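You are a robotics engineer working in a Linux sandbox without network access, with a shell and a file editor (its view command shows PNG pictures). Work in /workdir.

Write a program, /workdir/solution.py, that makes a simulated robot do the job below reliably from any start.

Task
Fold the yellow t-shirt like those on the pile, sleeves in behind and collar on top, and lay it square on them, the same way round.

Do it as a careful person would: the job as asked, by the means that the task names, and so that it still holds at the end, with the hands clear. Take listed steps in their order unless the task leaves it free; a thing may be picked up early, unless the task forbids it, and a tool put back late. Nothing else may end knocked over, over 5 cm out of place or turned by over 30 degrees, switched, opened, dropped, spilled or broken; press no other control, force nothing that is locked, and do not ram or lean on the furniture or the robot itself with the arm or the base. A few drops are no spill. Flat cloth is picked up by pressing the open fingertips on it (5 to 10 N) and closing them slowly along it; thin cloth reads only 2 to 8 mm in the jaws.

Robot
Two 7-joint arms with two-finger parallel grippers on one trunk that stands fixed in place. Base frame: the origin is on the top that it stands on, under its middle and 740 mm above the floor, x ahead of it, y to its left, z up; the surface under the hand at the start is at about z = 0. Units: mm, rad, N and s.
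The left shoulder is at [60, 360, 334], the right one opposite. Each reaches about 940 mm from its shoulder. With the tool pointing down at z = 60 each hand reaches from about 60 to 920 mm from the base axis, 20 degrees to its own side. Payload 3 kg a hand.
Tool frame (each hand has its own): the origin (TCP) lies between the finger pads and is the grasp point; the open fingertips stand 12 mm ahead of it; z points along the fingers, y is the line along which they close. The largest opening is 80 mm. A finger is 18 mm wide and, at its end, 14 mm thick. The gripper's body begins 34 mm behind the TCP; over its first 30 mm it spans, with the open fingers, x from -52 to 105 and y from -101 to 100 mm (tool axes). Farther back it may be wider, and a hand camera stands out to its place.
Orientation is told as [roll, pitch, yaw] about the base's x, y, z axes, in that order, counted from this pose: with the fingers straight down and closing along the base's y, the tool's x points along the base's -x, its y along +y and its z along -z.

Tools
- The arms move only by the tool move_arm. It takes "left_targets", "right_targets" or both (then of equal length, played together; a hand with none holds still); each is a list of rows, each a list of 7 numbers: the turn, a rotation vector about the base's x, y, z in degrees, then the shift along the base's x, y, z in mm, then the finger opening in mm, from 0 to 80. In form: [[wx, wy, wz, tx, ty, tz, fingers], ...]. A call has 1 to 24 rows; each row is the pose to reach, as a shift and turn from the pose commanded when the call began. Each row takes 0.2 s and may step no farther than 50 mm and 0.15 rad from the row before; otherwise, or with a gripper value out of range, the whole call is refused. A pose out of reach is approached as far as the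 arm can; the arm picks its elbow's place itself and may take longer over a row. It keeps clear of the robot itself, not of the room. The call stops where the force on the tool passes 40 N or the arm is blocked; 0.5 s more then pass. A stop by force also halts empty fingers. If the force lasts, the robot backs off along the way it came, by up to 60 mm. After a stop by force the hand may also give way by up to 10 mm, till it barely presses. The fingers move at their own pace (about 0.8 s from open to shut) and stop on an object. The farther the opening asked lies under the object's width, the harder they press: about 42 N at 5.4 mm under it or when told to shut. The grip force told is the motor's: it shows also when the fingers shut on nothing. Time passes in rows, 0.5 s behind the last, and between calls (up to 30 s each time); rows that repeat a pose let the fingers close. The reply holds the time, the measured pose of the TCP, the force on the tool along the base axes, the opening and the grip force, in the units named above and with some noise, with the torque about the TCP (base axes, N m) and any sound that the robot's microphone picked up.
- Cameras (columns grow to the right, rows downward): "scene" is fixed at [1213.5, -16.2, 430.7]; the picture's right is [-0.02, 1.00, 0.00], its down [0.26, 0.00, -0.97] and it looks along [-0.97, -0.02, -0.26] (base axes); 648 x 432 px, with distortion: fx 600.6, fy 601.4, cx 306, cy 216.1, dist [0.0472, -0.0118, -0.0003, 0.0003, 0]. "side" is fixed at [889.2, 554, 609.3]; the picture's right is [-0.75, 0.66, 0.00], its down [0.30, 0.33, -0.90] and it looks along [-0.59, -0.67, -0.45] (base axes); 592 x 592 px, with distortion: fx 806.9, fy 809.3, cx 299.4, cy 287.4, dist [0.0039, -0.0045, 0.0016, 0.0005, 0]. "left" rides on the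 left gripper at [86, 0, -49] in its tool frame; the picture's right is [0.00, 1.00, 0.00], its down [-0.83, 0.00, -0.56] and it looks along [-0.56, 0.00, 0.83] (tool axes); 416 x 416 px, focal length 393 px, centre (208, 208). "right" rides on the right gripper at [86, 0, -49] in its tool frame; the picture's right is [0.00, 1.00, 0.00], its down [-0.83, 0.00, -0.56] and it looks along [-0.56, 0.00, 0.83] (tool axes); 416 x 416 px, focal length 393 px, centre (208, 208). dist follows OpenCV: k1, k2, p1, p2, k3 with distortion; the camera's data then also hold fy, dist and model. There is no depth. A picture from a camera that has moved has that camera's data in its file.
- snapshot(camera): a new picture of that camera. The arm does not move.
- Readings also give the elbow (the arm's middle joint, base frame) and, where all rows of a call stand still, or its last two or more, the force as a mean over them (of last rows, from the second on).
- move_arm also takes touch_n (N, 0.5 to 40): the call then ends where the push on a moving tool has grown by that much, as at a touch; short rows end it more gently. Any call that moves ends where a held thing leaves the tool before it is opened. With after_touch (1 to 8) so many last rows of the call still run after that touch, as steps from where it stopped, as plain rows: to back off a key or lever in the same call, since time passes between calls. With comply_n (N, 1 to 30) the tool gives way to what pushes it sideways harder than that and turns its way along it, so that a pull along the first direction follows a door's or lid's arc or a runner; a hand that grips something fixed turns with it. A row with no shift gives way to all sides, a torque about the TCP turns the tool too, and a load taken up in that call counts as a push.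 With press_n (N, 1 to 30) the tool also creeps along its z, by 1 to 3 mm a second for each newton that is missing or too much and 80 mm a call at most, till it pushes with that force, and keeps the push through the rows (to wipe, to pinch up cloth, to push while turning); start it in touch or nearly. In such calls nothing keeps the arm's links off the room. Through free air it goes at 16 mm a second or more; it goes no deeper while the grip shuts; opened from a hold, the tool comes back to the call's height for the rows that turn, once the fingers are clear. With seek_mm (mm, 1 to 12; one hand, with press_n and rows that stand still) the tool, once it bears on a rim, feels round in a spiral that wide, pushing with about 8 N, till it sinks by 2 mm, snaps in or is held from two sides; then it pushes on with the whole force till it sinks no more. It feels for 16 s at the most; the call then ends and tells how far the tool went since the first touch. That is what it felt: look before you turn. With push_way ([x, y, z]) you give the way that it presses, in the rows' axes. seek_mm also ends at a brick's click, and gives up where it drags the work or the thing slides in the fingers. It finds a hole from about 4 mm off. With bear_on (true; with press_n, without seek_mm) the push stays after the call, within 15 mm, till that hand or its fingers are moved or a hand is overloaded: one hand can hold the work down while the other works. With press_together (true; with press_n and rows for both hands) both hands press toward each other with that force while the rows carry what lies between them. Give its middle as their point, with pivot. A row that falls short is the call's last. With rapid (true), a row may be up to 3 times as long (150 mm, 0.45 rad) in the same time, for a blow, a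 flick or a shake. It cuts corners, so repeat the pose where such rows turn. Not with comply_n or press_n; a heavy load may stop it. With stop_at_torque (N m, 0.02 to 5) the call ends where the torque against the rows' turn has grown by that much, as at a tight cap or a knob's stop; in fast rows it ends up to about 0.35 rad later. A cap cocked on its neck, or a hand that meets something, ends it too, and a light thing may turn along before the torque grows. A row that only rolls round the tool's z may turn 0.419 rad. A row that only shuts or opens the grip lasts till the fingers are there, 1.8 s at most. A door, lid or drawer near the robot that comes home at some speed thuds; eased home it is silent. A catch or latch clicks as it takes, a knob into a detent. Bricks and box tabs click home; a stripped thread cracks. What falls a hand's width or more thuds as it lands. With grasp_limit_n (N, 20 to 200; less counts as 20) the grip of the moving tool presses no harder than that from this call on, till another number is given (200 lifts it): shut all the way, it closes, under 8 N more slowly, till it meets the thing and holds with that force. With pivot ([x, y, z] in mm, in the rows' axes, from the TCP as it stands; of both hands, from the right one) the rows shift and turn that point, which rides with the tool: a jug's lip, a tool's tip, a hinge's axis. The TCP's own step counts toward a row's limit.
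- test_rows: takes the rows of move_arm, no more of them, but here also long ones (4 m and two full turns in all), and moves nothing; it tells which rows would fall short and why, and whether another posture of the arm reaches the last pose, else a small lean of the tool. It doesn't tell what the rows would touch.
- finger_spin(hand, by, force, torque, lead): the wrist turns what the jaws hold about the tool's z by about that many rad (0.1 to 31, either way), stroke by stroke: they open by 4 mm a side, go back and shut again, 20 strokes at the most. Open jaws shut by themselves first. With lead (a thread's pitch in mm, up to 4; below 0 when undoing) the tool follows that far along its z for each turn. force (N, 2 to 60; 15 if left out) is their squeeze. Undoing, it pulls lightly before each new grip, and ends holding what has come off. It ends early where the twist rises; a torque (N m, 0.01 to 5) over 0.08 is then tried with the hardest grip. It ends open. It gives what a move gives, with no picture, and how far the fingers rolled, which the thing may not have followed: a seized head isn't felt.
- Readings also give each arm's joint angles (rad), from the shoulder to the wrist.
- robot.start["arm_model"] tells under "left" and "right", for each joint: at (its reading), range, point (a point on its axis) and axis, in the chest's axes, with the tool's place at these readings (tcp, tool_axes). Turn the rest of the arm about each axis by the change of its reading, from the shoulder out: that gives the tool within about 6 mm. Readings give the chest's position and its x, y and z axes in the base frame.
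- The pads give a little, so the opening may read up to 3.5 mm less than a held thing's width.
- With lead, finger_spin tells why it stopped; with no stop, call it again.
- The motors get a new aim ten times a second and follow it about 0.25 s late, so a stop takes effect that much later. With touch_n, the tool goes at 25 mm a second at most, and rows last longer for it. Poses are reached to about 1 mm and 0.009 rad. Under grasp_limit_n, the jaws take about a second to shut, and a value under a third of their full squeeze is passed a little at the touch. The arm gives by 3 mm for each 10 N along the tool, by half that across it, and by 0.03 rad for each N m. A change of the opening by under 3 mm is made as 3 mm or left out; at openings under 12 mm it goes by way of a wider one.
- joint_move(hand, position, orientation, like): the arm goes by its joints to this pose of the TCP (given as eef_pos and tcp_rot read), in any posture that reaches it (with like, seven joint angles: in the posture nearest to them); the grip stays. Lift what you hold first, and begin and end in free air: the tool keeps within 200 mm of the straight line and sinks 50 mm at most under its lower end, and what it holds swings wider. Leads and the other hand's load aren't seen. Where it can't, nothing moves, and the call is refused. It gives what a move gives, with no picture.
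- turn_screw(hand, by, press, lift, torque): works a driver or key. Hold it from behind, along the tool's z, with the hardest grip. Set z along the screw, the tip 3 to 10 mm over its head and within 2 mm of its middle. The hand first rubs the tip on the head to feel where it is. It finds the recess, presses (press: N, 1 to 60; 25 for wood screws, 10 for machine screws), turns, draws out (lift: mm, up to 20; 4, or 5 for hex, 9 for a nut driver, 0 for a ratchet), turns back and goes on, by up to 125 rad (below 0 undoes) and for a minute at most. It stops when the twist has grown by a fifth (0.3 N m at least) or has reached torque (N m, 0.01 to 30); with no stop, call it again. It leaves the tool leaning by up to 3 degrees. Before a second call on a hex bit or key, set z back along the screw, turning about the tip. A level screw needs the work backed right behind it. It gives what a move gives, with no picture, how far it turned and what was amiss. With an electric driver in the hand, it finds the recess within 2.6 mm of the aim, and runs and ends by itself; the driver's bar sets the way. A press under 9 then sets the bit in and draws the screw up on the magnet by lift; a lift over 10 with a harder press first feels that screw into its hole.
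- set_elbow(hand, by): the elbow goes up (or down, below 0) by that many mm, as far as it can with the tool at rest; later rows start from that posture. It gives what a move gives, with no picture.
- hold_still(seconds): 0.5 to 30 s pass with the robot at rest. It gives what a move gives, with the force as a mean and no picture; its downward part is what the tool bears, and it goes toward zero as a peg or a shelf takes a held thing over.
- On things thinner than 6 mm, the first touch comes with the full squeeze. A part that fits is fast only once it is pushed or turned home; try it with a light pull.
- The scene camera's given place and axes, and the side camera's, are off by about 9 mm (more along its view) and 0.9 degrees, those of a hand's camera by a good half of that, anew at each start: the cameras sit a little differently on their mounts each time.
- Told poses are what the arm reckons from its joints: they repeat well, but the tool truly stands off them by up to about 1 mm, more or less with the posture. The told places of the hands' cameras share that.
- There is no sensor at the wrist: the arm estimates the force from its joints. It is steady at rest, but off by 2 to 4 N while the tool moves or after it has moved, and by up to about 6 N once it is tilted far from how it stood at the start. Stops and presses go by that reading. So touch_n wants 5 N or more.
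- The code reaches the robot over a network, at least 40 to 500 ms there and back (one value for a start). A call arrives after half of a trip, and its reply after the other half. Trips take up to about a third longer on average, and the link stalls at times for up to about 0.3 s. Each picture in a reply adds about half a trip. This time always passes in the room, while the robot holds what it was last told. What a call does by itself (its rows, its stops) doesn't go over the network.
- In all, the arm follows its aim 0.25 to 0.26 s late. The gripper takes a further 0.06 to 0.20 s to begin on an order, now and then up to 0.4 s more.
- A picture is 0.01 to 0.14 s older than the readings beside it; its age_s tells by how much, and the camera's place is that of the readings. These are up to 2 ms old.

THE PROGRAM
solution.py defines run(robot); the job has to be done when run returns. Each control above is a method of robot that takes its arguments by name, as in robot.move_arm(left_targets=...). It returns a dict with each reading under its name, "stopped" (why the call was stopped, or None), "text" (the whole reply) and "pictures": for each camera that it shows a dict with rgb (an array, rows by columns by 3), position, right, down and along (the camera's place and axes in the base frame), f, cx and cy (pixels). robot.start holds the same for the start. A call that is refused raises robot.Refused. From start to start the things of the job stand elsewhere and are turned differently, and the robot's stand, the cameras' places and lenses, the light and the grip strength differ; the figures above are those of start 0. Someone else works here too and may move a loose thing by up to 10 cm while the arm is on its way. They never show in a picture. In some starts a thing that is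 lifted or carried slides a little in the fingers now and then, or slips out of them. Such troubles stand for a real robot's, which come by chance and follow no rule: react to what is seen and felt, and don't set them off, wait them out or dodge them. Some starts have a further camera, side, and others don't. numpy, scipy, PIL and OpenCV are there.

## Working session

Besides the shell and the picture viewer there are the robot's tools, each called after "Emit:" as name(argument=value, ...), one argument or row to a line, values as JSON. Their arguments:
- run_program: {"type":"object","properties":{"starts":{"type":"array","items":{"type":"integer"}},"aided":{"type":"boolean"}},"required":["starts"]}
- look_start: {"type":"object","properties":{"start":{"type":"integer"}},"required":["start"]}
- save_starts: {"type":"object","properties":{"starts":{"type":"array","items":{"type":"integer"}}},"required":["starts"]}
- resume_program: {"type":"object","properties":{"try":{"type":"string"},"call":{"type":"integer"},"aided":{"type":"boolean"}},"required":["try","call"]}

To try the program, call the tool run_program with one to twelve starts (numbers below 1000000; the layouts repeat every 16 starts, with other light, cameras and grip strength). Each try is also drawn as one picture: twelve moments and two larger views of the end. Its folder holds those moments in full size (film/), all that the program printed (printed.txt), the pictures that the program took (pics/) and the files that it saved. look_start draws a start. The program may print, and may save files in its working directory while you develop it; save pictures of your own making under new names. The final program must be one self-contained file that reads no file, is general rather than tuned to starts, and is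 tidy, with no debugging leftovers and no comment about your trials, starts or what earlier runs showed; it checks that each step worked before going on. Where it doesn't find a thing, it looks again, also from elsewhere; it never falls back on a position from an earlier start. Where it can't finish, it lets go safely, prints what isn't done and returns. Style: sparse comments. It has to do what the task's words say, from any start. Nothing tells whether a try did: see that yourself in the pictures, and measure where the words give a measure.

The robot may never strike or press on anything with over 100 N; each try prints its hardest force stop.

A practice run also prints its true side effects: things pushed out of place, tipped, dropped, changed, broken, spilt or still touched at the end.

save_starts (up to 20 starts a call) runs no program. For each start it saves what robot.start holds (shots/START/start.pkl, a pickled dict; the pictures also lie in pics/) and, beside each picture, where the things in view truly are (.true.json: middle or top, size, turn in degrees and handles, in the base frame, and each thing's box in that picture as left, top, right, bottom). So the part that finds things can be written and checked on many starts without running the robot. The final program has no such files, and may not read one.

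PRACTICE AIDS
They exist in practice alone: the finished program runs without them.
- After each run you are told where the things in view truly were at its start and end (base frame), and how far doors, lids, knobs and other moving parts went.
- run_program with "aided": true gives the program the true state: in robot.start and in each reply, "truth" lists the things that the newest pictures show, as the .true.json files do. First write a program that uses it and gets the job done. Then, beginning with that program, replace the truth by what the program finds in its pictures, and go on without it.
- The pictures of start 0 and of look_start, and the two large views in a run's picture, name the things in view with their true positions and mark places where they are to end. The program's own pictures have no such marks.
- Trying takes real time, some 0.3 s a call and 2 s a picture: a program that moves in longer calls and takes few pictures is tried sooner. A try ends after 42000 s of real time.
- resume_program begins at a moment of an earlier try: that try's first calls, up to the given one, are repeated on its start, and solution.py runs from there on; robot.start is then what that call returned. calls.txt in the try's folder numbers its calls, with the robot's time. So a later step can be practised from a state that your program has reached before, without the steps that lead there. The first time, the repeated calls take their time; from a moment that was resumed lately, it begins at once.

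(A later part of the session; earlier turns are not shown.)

```bash
cd /workdir && ls && wc -l src/* && cat mk.sh && cat src/a_geometry.py src/b_planner.py
```

```text
__pycache__
data
dev
m.py
m2.py
mk.sh
mont.py
pics
runs
shots
solution.py
src
start0
view
   86 src/a_geometry.py
  183 src/b_planner.py
  119 src/c_driver.py
  147 src/d_vision.py
  131 src/e_moves.py
  274 src/f_job.py
  940 total
#!/bin/bash
cd /workdir; cat src/*.py "$@" > solution.py; python3 -m py_compile solution.py
"""Folds the yellow t-shirt and lays it on the pile.

Both sides are folded onto the back, the collar end is folded down over the hem, and
the packet is carried to the pile by its collar end. Lengths are mm, angles degrees.
"""
import itertools
from collections import namedtuple

import cv2
import numpy as np
from scipy.optimize import least_squares
from scipy.spatial.transform import Rotation

HANDS = ("left", "right")
UP = np.array([0.0, 0.0, 1.0])
DOWNWARD = np.diag([-1.0, 1.0, -1.0])
TIP = 12.0
OPEN = 80.0


class Trouble(Exception):
    """A step could not be done."""


def heading(angle):
    return np.array([np.cos(np.radians(angle)), np.sin(np.radians(angle)), 0.0])


def bearing(vector):
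    return float(np.degrees(np.arctan2(vector[1], vector[0])))


def wrapped(angle):
    return (angle + 180.0) % 360.0 - 180.0


def turned(rot, axis, angle):
    return Rotation.from_rotvec(axis * np.radians(angle)).as_matrix() @ rot


def upright(yaw):
    return turned(DOWNWARD, UP, yaw)


def leaned(rot, way, angle):
    """Tips the wrist toward the bearing `way`."""
    return turned(rot, heading(way + 90), angle)


def steps(count):
    return np.arange(1, count + 1) / count


def other(hand):
    return HANDS[hand == "left"]


class Frame:
    """A place on the table: u runs along yaw, v to the left of it."""

    def __init__(self, origin, yaw):
        self.origin = np.array([origin[0], origin[1], 0.0])
        self.yaw = float(yaw)
        self.axes = np.array([heading(yaw), heading(yaw + 90)])

    def at(self, u, v=0.0, z=0.0):
        return self.origin + u * self.axes[0] + v * self.axes[1] + z * UP

    def world(self, points):
        return self.origin[:2] + np.asarray(points) @ self.axes[:, :2]

    def local(self, points):
        return (np.asarray(points)[..., :2] - self.origin[:2]) @ self.axes[:, :2].T

    def moved(self, u, v=0.0):
        return Frame(self.at(u, v), self.yaw)

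    def toward(self, goal, part):
        return Frame(self.origin + (goal.origin - self.origin) * part, self.yaw + (goal.yaw - self.yaw) * part)


class Box(namedtuple("Box", "frame half top")):
    def distance(self, points):
        """Signed distance in plan, negative inside."""
        excess = np.abs(self.frame.local(points)) - self.half
        return np.linalg.norm(np.maximum(excess, 0), axis=-1) + np.minimum(excess.max(-1), 0)


# Arm model and planning

# give: how far the fingertips may stray in plan, and the tool turn about its x, y and z
Goal = namedtuple("Goal", "tip rot grip give")
EXACT = (1.0, 2.0, 5.0, 3.0)
LOOSE = (1.0, 15.0, 12.0, 6.0)
SWEEP = (5.0, 8.0, 12.0, 8.0)
FADING = (22.0, 10.0, 12.0, 8.0)
LEVEL = (2.0, 0.5, 5.0, 3.0)
HOVER = 240.0
CHAIR_TOP = 230.0
UPPER_ARM, WRIST = 10, 21


class Arm:
    """Kinematics of one arm, with its links covered by balls."""

    def __init__(self, start, hand):
        model = start["arm_model"][hand]
        chest, axes = np.array(start["chest position"], float), np.array(start["chest axes"], float)
        self.zero = np.array(model["at"])
        self.low, self.high = np.array(model["range"]).T + [[0.12], [-0.12]]
        self.low[3], self.high[3], self.high[5] = 0.62, self.high[3] + 0.06, 2.7
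        self.point = np.array(model["point"]) @ axes + chest
        self.axis = np.array(model["axis"]) @ axes
        self.axis /= np.linalg.norm(self.axis, axis=1)[:, None]
        self.tool = Rotation.from_matrix((np.array(model["tool_axes"]) @ axes).T).as_matrix()
        self.cross = np.array([np.cross(np.eye(3), axis) for axis in self.axis])
        self.cross2 = self.cross @ self.cross
        self.shoulder, upper, elbow, wrist = self.point[[0, 2, 3, 4]]
        self.mirror = -np.sign(self.shoulder[1])
        inward = self.axis * self.mirror
        up = (upper - self.shoulder) / np.linalg.norm(upper - self.shoulder)
        back = self.axis[4] * np.sign(self.axis[4] @ (elbow - wrist))
        tcp = np.array(model["tcp"]) @ axes + chest
        balls = [(0, self.shoulder - UP * h, r) for h, r in ((300, 85), (220, 66), (140, 62), (70, 66))]
        balls += [(0, self.shoulder + inward[1] * k, 60) for k in (-72, 0, 72)]
        balls += [(1, self.shoulder + up * h + inward[1] * k, 60) for h, k in ((70, 45), (150, 0), (220, 0))]
        balls += [(2, elbow + inward[3] * k, 58) for k in (-55, 0, 55)]
        balls += [(3, wrist + back * 320 - inward[3] * 25, 58)]
        balls += [(4, wrist + back * h + inward[5] * k, r) for h, k, r in (
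            (260, 0, 58), (200, 12, 58), (150, 55, 44), (100, 82, 36), (50, 88, 40), (0, 80, 53), (0, 0, 56))]
        balls += [(6, tcp + self.tool @ ball[:3], ball[3]) for ball in (
            (0, 0, -245, 48), (0, 0, -195, 48), (0, 0, -140, 48), (0, -62, -125, 30), (0, 62, -125, 30),
            (0, -72, -70, 35), (0, -24, -70, 35), (0, 24, -70, 35), (0, 72, -70, 35),
            (0, -90, -45, 13), (0, 90, -45, 13), (-30, 0, -57, 24), (86, 0, -51, 24), (48, 0, -72, 18))]
        self.link, self.ball, self.radius = map(np.array, zip(*balls))
        self.tip = tcp + self.tool[:, 2] * TIP

    def pose(self, joints):
        """Fingertip, tool axes and ball centres for rows of joint angles."""
        change = (joints - self.zero)[..., None, None]
        turns = np.eye(3) + np.sin(change) * self.cross + (1 - np.cos(change)) * self.cross2
        shifts = np.empty(joints.shape + (3,))
        rot, shift = np.eye(3), np.zeros(3)
        for i in range(7):
            pivot = rot @ self.point[i] + shift
            rot = rot @ turns[:, i]
            shift = pivot - rot @ self.point[i]
            turns[:, i], shifts[:, i] = rot, shift
        balls = (turns[:, self.link] @ self.ball[..., None])[..., 0] + shifts[:, self.link]
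        return rot @ self.tip + shift, rot @ self.tool, balls

    def idle_way(self, joints):
        """The joint motion that leaves the tool where it is."""
        tip, rot, _ = self.pose(joints + np.vstack([np.zeros(7), 1e-4 * np.eye(7)]))
        return np.linalg.svd(np.c_[(tip[1:] - tip[0]) / 1000, (rot[1:] - rot[0]).reshape(7, 9)].T)[2][-1]

    def swivel(self, balls):
        """How far the elbow stands outward of the upright plane through shoulder and wrist."""
        elbow, wrist = balls[:, UPPER_ARM + 1] - self.shoulder, balls[:, WRIST - 1] - self.shoulder
        return self.mirror * (elbow[:, 0] * wrist[:, 1] - elbow[:, 1] * wrist[:, 0]) / np.hypot(*wrist.T[:2])

    def guess(self, goal):
        way = bearing(goal.tip - 200 * goal.rot[:, 2] - self.shoulder)
        roll = self.mirror * (way - bearing(goal.rot[:, 1]) + 90)
        return np.radians([self.mirror * way, 15, 0, 125, 0, 40, wrapped(roll + 45) - 45])


def short_of(gap, wanted, scale):
    return np.maximum(wanted - gap, 0) / scale


class Planner:
    """Bends rows of goals so that the arms reach them and keep clear of everything."""

    def __init__(self, start):
        self.arms = {hand: Arm(start, hand) for hand in HANDS}
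        self.table = self.pile = None

    def crowding(self, hand, balls, others):
        radius = self.arms[hand].radius
        gap = np.linalg.norm(balls[:, :, None] - others[:, None], axis=-1) - radius[:, None] - radius
        own = np.linalg.norm(balls[:, WRIST:, None] - balls[:, None, :UPPER_ARM], axis=-1)
        own -= radius[WRIST:, None] + radius[:UPPER_ARM]
        balls, radius = balls[:, UPPER_ARM:], radius[UPPER_ARM:]
        bottom = balls[..., 2] - radius
        mast = np.linalg.norm(balls[..., :2], axis=-1) - radius
        faults = [short_of(gap.min(2), 24, 6), short_of(own.min(2), 25, 6), short_of(bottom, 6, 2),
                  short_of(np.minimum(mast - 22, np.maximum(mast - 75, bottom - 130)), 22, 6)]
        if self.pile:
            beside = self.pile.distance(balls) - radius
            faults.append(short_of(np.maximum(beside - 10, bottom - self.pile.top), 8, 3))
        if self.table:
            inside = -self.table.distance(balls) - radius
            faults.append(short_of(np.maximum(inside, bottom - CHAIR_TOP), 0, 8))
        return np.hstack(faults)

    def solve(self, row, joints, swivels=None, alone=False):
        """One row, by the least joint motion as the robot does it, or with given elbow swivels."""
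        hands, count = list(row), 7 * len(row)
        still = {hand: self.arms[hand].pose(joints[hand][None])[2] for hand in HANDS if hand not in row}
        idle = {hand: self.arms[hand].idle_way(joints[hand]) for hand in hands}

        def faults(batch):
            balls, parts = dict(still), []
            for i, hand in enumerate(hands):
                arm, goal, q = self.arms[hand], row[hand], batch[:, 7 * i:7 * i + 7]
                tip, rot, balls[hand] = arm.pose(q)
                if swivels:
                    posture = (arm.swivel(balls[hand]) - swivels[hand]) / 40
                else:
                    posture = (q - joints[hand]) @ idle[hand] / 0.004
                parts += [(tip - goal.tip) / (goal.give[0], goal.give[0], 1.0),
                          Rotation.from_matrix(goal.rot.T @ rot).as_rotvec(degrees=True) / goal.give[1:],
                          posture[:, None], short_of(np.minimum(q - arm.low, arm.high - q), 0, 0.02)]
            if not alone:
                parts += [self.crowding(hand, balls[hand], balls[other(hand)]) for hand in hands]
            return np.hstack(parts)

        q = np.concatenate([joints[hand] for hand in hands])
        for _ in range(25 if swivels else 10):
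            found = faults(q + np.vstack([np.zeros(count), 1e-5 * np.eye(count)]))
            slope = (found[1:] - found[0]) / 1e-5
            step = np.linalg.solve(slope @ slope.T + 5 * np.eye(count), -slope @ found[0])
            step *= min(1, 0.5 / (np.abs(step).max() + 1e-9))
            tries = q + np.outer((1, 0.5, 0.2, 0.05, 0), step)
            costs = (faults(tries) ** 2).sum(1)
            q, cost = tries[costs.argmin()], costs.min()
            if costs[-1] - cost < 0.02 or cost < 0.01:
                break
        return {**joints, **dict(zip(hands, q.reshape(-1, 7)))}, cost

    def follow(self, rows, joints, limit=np.inf):
        """The postures along the rows, and the cost of the worst."""
        postures, worst = [], 0.0
        for row in rows:
            joints, cost = self.solve(row, joints)
            postures.append(joints)
            worst = max(worst, cost)
            if worst > limit:
                break
        return postures, worst

    def posture(self, row, joints, swivels=None):
        swivels = swivels or dict.fromkeys(row, 0.0)
        joints = {**joints, **{hand: self.arms[hand].guess(goal) for hand, goal in row.items()}}
        for hand, goal in row.items():
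            joints = self.solve({hand: goal._replace(give=(10.0, 2.0, 2.0, 2.0))}, joints, swivels, alone=True)[0]
        return self.solve(row, joints, swivels)

    def rehearse(self, rows, joints, limit, choices=((0, 0), (70, 70))):
        """Cost of the rows, and the posture above the first row that they are best begun from."""
        best = None
        for choice in choices:
            first, cost = self.posture(rows[0], joints, dict(zip(HANDS, choice)))
            if cost < limit:
                cost = max(cost, self.follow(rows[1:], first, limit)[1])
            if cost < limit:
                above, rise_cost = self.follow(rise(rows[0]), first, limit)
                if rise_cost < limit:
                    limit, best = max(cost, rise_cost), above[-1]
            if best and limit < 1.5:
                break
        return (limit if best else np.inf), best


def rise(row):
    low = min(goal.tip[2] for goal in row.values())
    return [{hand: goal._replace(tip=goal.tip + UP * (HOVER - low) * t, give=np.maximum(goal.give, LOOSE if t > 0.2 else 0))
             for hand, goal in row.items()} for t in (0.12, 0.3, 0.48, 0.66, 0.84, 1)]
```

```bash
cd /workdir && cat src/c_driver.py src/d_vision.py
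```

```text
# Moving the robot

class Driver:
    def __init__(self, robot):
        self.robot = robot
        self.reading = robot.start
        self.planner = Planner(robot.start)
        self.grip = {hand: float(np.clip(robot.start[hand + "_opening"], 0, OPEN)) for hand in HANDS}
        self.rest = self.joints()
        for hand, side in zip(HANDS, (1, -1)):
            goal = Goal(np.array([400.0, 430.0 * side, 340.0]), upright(0), OPEN, LOOSE)
            self.rest = self.planner.posture({hand: goal}, self.rest)[0]

    def joints(self):
        return {hand: np.array(self.reading[hand + "_joint angles"], float) for hand in HANDS}

    def opening(self, hand):
        return self.reading[hand + "_opening"]

    def now(self, hand):
        rot = Rotation.from_euler("xyz", self.reading[hand + "_tcp_rot"]).as_matrix() @ DOWNWARD
        return Goal(np.array(self.reading[hand + "_eef_pos"]) + TIP * rot[:, 2], rot, self.grip[hand], LOOSE)

    def reached(self, hand, joints, grip):
        tip, rot, _ = self.planner.arms[hand].pose(joints[hand][None])
        return Goal(tip[0], rot[0], grip, LOOSE)

    def move(self, rows, press=None):
        """Plays the rows and tells whether they ran to their end. A press keeps the height it finds."""
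        hands = list(rows[0])
        if press:
            drop = {hand: UP * (self.now(hand).tip - rows[0][hand].tip)[2] for hand in hands}
            rows = [{hand: row[hand]._replace(tip=row[hand].tip + drop[hand]) for hand in hands} for row in rows]
        postures = self.planner.follow(rows, self.joints())[0]
        path = [{hand: self.now(hand) for hand in hands}]
        for row, joints in zip(rows, postures):
            path += between(path[-1], {hand: self.reached(hand, joints, row[hand].grip) for hand in hands})
        for i in range(1, len(path), 24):
            targets = {}
            for hand in hands:
                origin = self.now(hand)
                if press:
                    origin.tip[2] = path[i - 1][hand].tip[2]
                targets[hand + "_targets"] = [relative(origin, row[hand]) for row in path[i:i + 24]]
                self.grip[hand] = targets[hand + "_targets"][-1][6]
            self.reading = self.robot.move_arm(**targets, **({"press_n": press} if press else {}))
            if self.reading["stopped"]:
                return False
        return True

    def bear_down(self, row, press):
        """Comes down from above the row and presses until the fingers sink no more."""
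        if not self.move([*rise(row)[-2::-1], row]):
            return False
        for _ in range(5):
            before = [self.now(hand).tip[2] for hand in row]
            if not self.move([row] * 3, press):
                return False
            if max(z - self.now(hand).tip[2] for z, hand in zip(before, row)) < 0.8:
                return True
        return False

    def lift(self, hands):
        """Straight up from wherever the hands are."""
        low = {hand: self.now(hand) for hand in hands if self.now(hand).tip[2] < HOVER - 20}
        if low and not self.move(rise(low)):
            raise Trouble("an arm is blocked")

    def set_grips(self, grips):
        if any(abs(self.opening(hand) - grip) > 2 for hand, grip in grips.items()):
            self.reading = self.robot.move_arm(
                **{hand + "_targets": [[0.0] * 6 + [float(grip)]] for hand, grip in grips.items()})
        self.grip.update(grips)

    def fly(self, hand, joints):
        if np.abs(self.joints()[hand] - joints[hand]).max() < 0.1 and joints is self.rest:
            return True
        goal = self.reached(hand, joints, OPEN)
        try:
            self.reading = self.robot.joint_move(
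                hand=hand, position=(goal.tip - TIP * goal.rot[:, 2]).tolist(), like=joints[hand].tolist(),
                orientation=Rotation.from_matrix(goal.rot @ DOWNWARD).as_euler("xyz").tolist())
        except self.robot.Refused:
            return False
        return not self.reading["stopped"]

    def park(self, hands=HANDS):
        waiting = [hand for hand in hands if not self.fly(hand, self.rest)]
        if not all(self.fly(hand, self.rest) for hand in waiting):
            raise Trouble("an arm finds no way back")

    def go_to(self, joints, hands):
        """Brings the hands to a posture in free air; a hand that is not needed is parked."""
        self.park([hand for hand in HANDS if hand not in hands])
        if len(hands) == 2:
            hands = sorted(hands, key=lambda hand: abs(self.now(hand).tip[1]))
        for order in (hands, hands, hands[::-1]):
            if all(self.fly(hand, joints) for hand in order):
                return
            self.park()
        raise Trouble("an arm finds no way to its place")


def relative(origin, goal):
    shift = goal.tip - origin.tip - TIP * (goal.rot[:, 2] - origin.rot[:, 2])
    turn = Rotation.from_matrix(goal.rot @ origin.rot.T).as_rotvec(degrees=True)
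    return [*turn.tolist(), *shift.tolist(), float(goal.grip)]


def between(row, goal):
    """Rows from one row to the next, none longer than the robot takes."""
    turns = {hand: Rotation.from_matrix(goal[hand].rot @ row[hand].rot.T).as_rotvec() for hand in goal}
    count = max(max(np.linalg.norm(goal[hand].tip - row[hand].tip) / 46, np.linalg.norm(turns[hand]) / 0.142)
                for hand in goal)
    return [{hand: goal[hand]._replace(tip=row[hand].tip + (goal[hand].tip - row[hand].tip) * t,
                                       rot=Rotation.from_rotvec(turns[hand] * t).as_matrix() @ row[hand].rot)
             for hand in goal} for t in steps(int(count) + 1)]


# Seeing

# the flat shirt, from the middle of its hem: u toward the collar, v across
HALF_OUTLINE = [(0, 150), (234, 150), (217, 188), (298, 238), (308, 230), (362, 127), (390, 58), (401, 50), (389, 28)]
OUTLINE = np.array(HALF_OUTLINE + [(385, 0)] + [(u, -v) for u, v in HALF_OUTLINE[::-1]], float)
CAMERA_PLACE = np.array([86.0, 0.0, -49.0])
CAMERA_TILT = 34.3
CAMERA_DOUBT = np.array([0.009, 0.009, 0.009, 4.0, 4.0, 7.0])
PILE_TOP = 41.0
PILE_HALF = np.array([100.0, 90.0])
CORNERS = np.array([(1, 1), (1, -1), (-1, -1), (-1, 1)])


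def outline_distance(polygon, points):
    """Signed distance of points from a polygon, negative inside."""
    edge = np.roll(polygon, -1, axis=0) - polygon
    offset = points[:, None] - polygon
    part = np.clip((offset * edge).sum(-1) / ((edge ** 2).sum(-1) + 1e-9), 0, 1)
    distance = np.linalg.norm(offset - part[..., None] * edge, axis=-1).min(1)
    crossed = (offset[..., 1] < 0) != (offset[..., 1] < edge[:, 1])
    crossed &= (offset[..., 0] * edge[:, 1] - offset[..., 1] * edge[:, 0]) * edge[:, 1] < 0
    return np.where(crossed.sum(1) % 2, -distance, distance)


def along_outline(polygon, count=10):
    return np.vstack([polygon + (np.roll(polygon, -1, axis=0) - polygon) * t for t in steps(count)])


def opened(mask, size):
    return cv2.morphologyEx(mask.astype(np.uint8), cv2.MORPH_OPEN, np.ones((size, size), np.uint8))


class View:
    """A hand camera's picture, sorted by its colours as they stand against the table's."""

    def __init__(self, picture, opening, error):
        self.picture, self.error = picture, error
        rgb = cv2.GaussianBlur(picture["rgb"].astype(np.float32), (0, 0), 0.9) + 4
        red, blue = np.log(rgb[..., 0] / rgb[..., 1]) + 0.3, np.log(rgb[..., 2] / rgb[..., 1]) + 0.05
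        table = (np.abs(red) < 0.2) & (np.abs(blue) < 0.17)
        if table.mean() > 0.03:
            red, blue = red - np.median(red[table]), blue - np.median(blue[table])
        row, column = np.indices(red.shape)
        free = (row < 0.77 * len(row)) | (np.abs(column - picture["cx"]) < 2.4 * opening - 70)
        self.inner = cv2.erode(free.astype(np.uint8), np.ones((5, 5), np.uint8), borderValue=0)
        self.table = opened(free & (np.abs(red) < 0.12) & (np.abs(blue) < 0.12), 7)
        self.floor = opened(free & (red > 0.8), 7)
        self.yellow = opened(free & (red > 0.15) & (red < 0.75) & (blue < -0.28), 3)
        self.yellow[cv2.dilate(self.floor, np.ones((9, 9), np.uint8)) > 0] = 0
        self.green = opened(free & ((red < -0.65) & (blue < 0.08) | (red < -0.14) & (blue < -0.25)), 3)
        self.blue = opened(free & (blue > 0.19) & (red < 0.15), 3)

    def ground(self, pixels, z, error=None):
        picture, error = self.picture, self.error if error is None else error
        axes = np.array([picture["right"], picture["down"], picture["along"]], float)
        rays = np.c_[(pixels + 0.5 - (picture["cx"], picture["cy"])) / picture["f"], np.ones(len(pixels))]
        rays = rays @ Rotation.from_rotvec(error[:3]).as_matrix() @ axes
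        origin = np.array(picture["position"], float) + error[3:] @ axes
        return (origin + rays * (z - origin[2]) / np.minimum(rays[:, 2:], -0.05))[:, :2]

    def points(self, mask, z, step=1):
        return self.ground(np.argwhere(mask[::step, ::step])[:, ::-1] * step, z)

    def rim(self, mask):
        """Edge pixels of the largest patch, and whether all of the patch is in sight."""
        contours = cv2.findContours(mask, cv2.RETR_EXTERNAL, cv2.CHAIN_APPROX_NONE)[0]
        largest = max(contours, key=cv2.contourArea, default=None)
        if largest is None or cv2.contourArea(largest) < 600:
            return np.zeros((0, 2)), False
        pixels = largest[:, 0]
        real = self.inner[pixels[:, 1], pixels[:, 0]] > 0
        return pixels[real].astype(float), real.mean() > 0.99


def fit_outline(polygon, points, guess):
    """Places the polygon on the points; gives its frame and the points' usual distance from it."""
    points = points[::len(points) // 200 + 1]
    fit = least_squares(lambda x: outline_distance(polygon, Frame(x, x[2]).local(points)),
                        [*guess.origin[:2], guess.yaw], loss="soft_l1", f_scale=2.0, max_nfev=40)
    return Frame(fit.x, wrapped(fit.x[2])), np.percentile(np.abs(fit.fun), 80)


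def middle_of(polygon):
    moments = cv2.moments(polygon.astype(np.float32))
    return np.array([moments["m10"], moments["m01"]]) / moments["m00"]


def match(shape, points, guess):
    """Where the shirt lies, and how far its edge strays from the shape at the worst."""
    guesses = (guess, Frame(guess.origin[:2] + middle_of(points) - guess.world(middle_of(shape)), guess.yaw))
    shirt = min((fit_outline(shape, points, frame) for frame in guesses), key=lambda found: found[1])[0]
    return shirt, np.abs(outline_distance(shape, shirt.local(points))).max()


def find_flat(points):
    guesses = [Frame(middle_of(points) - Frame((0, 0), yaw).world(middle_of(OUTLINE)), yaw) for yaw in range(0, 360, 10)]
    guesses.sort(key=lambda frame: np.abs(outline_distance(OUTLINE, frame.local(points[::8]))).mean())
    return min((fit_outline(OUTLINE, points, guess) for guess in guesses[:3]), key=lambda found: found[1])


def calibrate(views, shirt):
    """The error in a camera's mounting that makes its views of the flat shirt agree."""
    rims = [view.rim(view.yellow)[0][::7] for view in views]

    def faults(x):
        points = np.vstack([view.ground(rim, 2, x[3:] * CAMERA_DOUBT) for view, rim in zip(views, rims)])
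        return np.r_[outline_distance(OUTLINE, Frame(x, x[2]).local(points)) / 2, x[3:]]

    fit = least_squares(faults, [*shirt.origin[:2], shirt.yaw] + [0] * 6, loss="soft_l1", max_nfev=40)
    return fit.x[3:] * CAMERA_DOUBT, np.percentile(np.abs(fit.fun), 80) * 2


def boxed(points, yaw):
    """The smallest box round the points, with the side that points most nearly along yaw as u."""
    centre, _, angle = cv2.minAreaRect(points.astype(np.float32))
    frame = Frame(centre, wrapped(yaw + (angle - yaw + 45) % 90 - 45))
    return Box(frame, np.abs(frame.local(points)).max(0), 0.0)


def hull_of(points):
    return cv2.convexHull(points.astype(np.float32))[:, 0].astype(float)


def folded_box(view, points, z):
    """The box of a folded shirt, u toward its collar: its print lies toward the other end."""
    hull = hull_of(points)
    green = view.points(view.green, z)
    green = green[outline_distance(hull, green) < 0]
    if len(green) < 30:
        raise Trouble("the front of a folded shirt does not show")
    return boxed(hull, bearing(middle_of(hull) - green.mean(0)))._replace(top=z)


def find_table(top, floor, seed):
    """The box round the seed that takes in the most of the top and no floor."""
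    boxes = []
    for yaw in np.arange(0, 90, 1.5):
        frame = Frame(seed, yaw)
        sides, reach = np.c_[frame.local(floor), -frame.local(floor)], np.full(4, 100.0)
        for step in np.tile(10 * np.eye(4), (90, 1)):
            if (sides < reach + step).all(1).sum() < 3:
                reach += step
        half = (reach[:2] + reach[2:]) / 2
        boxes.append(Box(Frame(frame.world(half - reach[2:]), yaw), half, 0.0))
    return max(boxes, key=lambda box: (box.distance(top) < 0).sum())
```

```bash
cd /workdir && cat src/e_moves.py
```

```text
# The moves, as rows of goals

# edge: a point on the cloth's edge; normal: the bearing out of it; side: where the camera stands out
Hold = namedtuple("Hold", "edge normal side apart")
# depth: the inner finger's distance from the edge; roll, curl: the lean as the fingers start and go on closing
Nip = namedtuple("Nip", "width depth roll curl start press least")
Transfer = namedtuple("Transfer", "nip pinch carry lay release")
SIDE_NIP = Nip(30, 20, 3, 0, 6, 7, 1.0)
END_NIP = Nip(38, 26, 3, 3, 9, 8, 1.0)
PACKET_NIP = Nip(62, 46, 7, 8, 16, 8, 6.0)
CREASE = 90.0
EDGE = 90.0
HALF_CREASE = 203.0
END_HOLD = 72.0
TOUCH_DOWN = -95.0
LAY_SLACK = 14.0
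# after opening: distance swept on, change of height, part of the lean that is left, part of the opening
SWEEP_OFF = ((6, 0, 0.7, 0.6), (14, -2, 0.35, 1), (22, -4, 0, 1), (34, -4, 0, 1), (46, -4, 0, 1), (58, -4, 0, 1),
             (66, 10, 0, 1))
STROKE_OFF = ((7, 2, 16, 22), (15, 3, 10, 38), (24, 3, 5, 38), (38, 2, 5, 38), (52, 2, 5, 38), (66, 2, 5, 38),
              (80, 2, 5, 38), (92, 6, 5, 38), (96, 20, 5, 38))


def stance(hold, tip, lean, grip, give):
    rot = leaned(upright(hold.normal - 90 * hold.side), hold.normal, lean)
    return Goal(tip, leaned(rot, hold.normal + 90 * hold.side, hold.apart), grip, give)


def gripped(hold, nip, part=1.0):
    """Where the fingertips' middle is as they close; the inner finger stays in its place."""
    return hold.edge - heading(hold.normal) * (nip.depth - nip.width / 2 * (1 - part) - 2.5 * part)


def pinch_rows(holds, nip):
    return [{hand: stance(hold, gripped(hold, nip, t) + UP * nip.start, nip.roll + nip.curl * t * t,
                          nip.width * (1 - t), EXACT) for hand, hold in holds.items()}
            for t in (0, *steps(int((nip.width - 2) / 4.5)), 1)]


def fold(holds, nip, crease, height, leans, count):
    """Lays the held edge over the line through crease's origin along its u axis."""
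    carry, release = [{} for _ in range(count)], [{} for _ in SWEEP_OFF]
    for hand, hold in holds.items():
        u, v = crease.local(gripped(hold, nip))
        swing = -2 * wrapped(hold.normal - crease.yaw - 90 * np.sign(v))
        for row, t in zip(carry, steps(count)):
            tip = crease.at(u, v * np.cos(np.pi * t), 3 + 0.82 * abs(v) * np.sin(np.pi * t) + (height - 3) * t)
            now = hold._replace(normal=hold.normal + swing * t)
            row[hand] = stance(now, tip, (nip.roll + nip.curl) * (1 - t) - leans[hand] * t, 0, LOOSE)
        for row, (along, lift, lean, grip) in zip(release, SWEEP_OFF):
            lift *= (height - 11) / 7 if lift < 0 else 1
            row[hand] = stance(now, tip - heading(now.normal) * along + UP * lift, -leans[hand] * lean, 30 * grip, SWEEP)
    return Transfer(nip, pinch_rows(holds, nip), carry, [], release)


def side_folds(shirt, sign):
    """The ways to fold the side with that sign of v, held by its hem corner and its cuff."""
    crease = Frame(shirt.at(0, sign * CREASE), shirt.yaw)
    for (hem, cuff), sides in itertools.product((HANDS, HANDS[::-1]), itertools.product((1, -1), repeat=2)):
        holds = {hem: Hold(shirt.at(28, sign * 150), shirt.yaw + sign * 90, sides[0], 0),
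                 cuff: Hold(shirt.at(278, sign * 225), shirt.yaw + sign * 121.7, sides[1], 0)}
        yield fold(holds, SIDE_NIP, crease, 18, {hem: 10, cuff: 20}, 12)


def end_holds(end, apart):
    """Both hands side by side on the edge through end's origin, their cameras turned away from each other."""
    left = 1 if end.axes[1, 1] > 0 else -1
    return {hand: Hold(end.at(0, side * END_HOLD), end.yaw, side, apart) for hand, side in zip(HANDS, (left, -left))}


def half_folds(strip):
    crease = Frame(strip.at(HALF_CREASE), strip.yaw + 90)
    yield fold(end_holds(strip.moved(384), 6), END_NIP, crease, 25, dict.fromkeys(HANDS, 20), 20)


def carries(packet, length, pile):
    """Hangs the packet by its collar end, sets its fold down on the pile and lays the rest forward."""
    nip, holds = PACKET_NIP, end_holds(packet.moved(length / 2), 6)
    hang = length - nip.depth

    def pair(frame, z, lean, grip=0.0, give=LOOSE):
        return {hand: stance(hold._replace(normal=frame.yaw), frame.at(0, hold.side * END_HOLD, z), lean, grip, give)
                for hand, hold in holds.items()}

    def bow(t, straight):
        return straight * t + (1 - straight) * np.array([np.sin(t * np.pi / 2), 1 - np.cos(t * np.pi / 2)])

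    top, start = PILE_TOP + hang + 28, packet.moved(hang - length / 2)
    carry = []
    for t in steps(12):
        up, back = bow(t - np.sin(2 * np.pi * t) / 12, 0.7)
        carry.append(pair(start.moved(-0.9 * hang * back), 8 + (top - 8) * up, (nip.roll + nip.curl) * (1 - t) + 25 * t))
    start, over = start.moved(-0.9 * hang), Frame(pile.at(TOUCH_DOWN), packet.yaw + wrapped(pile.yaw - packet.yaw))
    carry += [pair(start.toward(over, t - np.sin(2 * np.pi * t) / 8), top, 25 + 5 * t) for t in (*steps(22), 1, 1)]
    lay = [pair(over, top - 14, 30), pair(over, top - 28, 30)]
    for t in steps(13):
        ahead, down = bow(t, 0.5)
        end = over.moved((hang - LAY_SLACK) * ahead)
        lay.append(pair(end, PILE_TOP + hang + (18 - hang) * down, 30 - 10 * t))
    release = [pair(end.moved(along), PILE_TOP + 18 + lift, lean, grip, SWEEP if along < 20 else FADING)
               for along, lift, lean, grip in STROKE_OFF]
    yield Transfer(nip, pinch_rows(holds, nip), carry, lay, release)


def key_rows(transfer):
    return [transfer.pinch[0], transfer.pinch[-1], *transfer.carry[1::2], *transfer.lay[::2], *transfer.release[::3],
            *rise(transfer.release[-1])[1::2]]


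def slides(arms, start, goal, spots, z):
    """The ways to slide the cloth from start to goal under open fingers that press on these spots."""
    count = int(max(abs(goal.yaw - start.yaw) / 7, np.linalg.norm(goal.origin - start.origin) / 18)) + 1
    frames, middle = [start.toward(goal, t) for t in (0, *steps(count))], start.toward(goal, 0.5)
    for hands in itertools.permutations(HANDS, len(spots)):
        for rolls in itertools.product((-45, 20, -110), repeat=len(spots)):
            yaws = [bearing(middle.at(*spot) - arms[hand].shoulder) - arms[hand].mirror * roll - middle.yaw
                    for hand, spot, roll in zip(hands, spots, rolls)]
            yield [{hand: Goal(frame.at(*spot, z), upright(frame.yaw + yaw), OPEN, LEVEL)
                    for hand, spot, yaw in zip(hands, spots, yaws)} for frame in frames]


def slide_keys(rows):
    return [*rows[::3], rows[-1], *rise(rows[-1])[1::2]]


def folded_outline(signs):
    """The shirt's outline with those sides folded in."""
    halves = {sign: [(0, EDGE), (377, EDGE), *HALF_OUTLINE[6:]] if sign in signs else HALF_OUTLINE for sign in (1, -1)}
    return np.array(halves[1] + [(385, 0)] + [(u, -v) for u, v in halves[-1][::-1]], float)
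```

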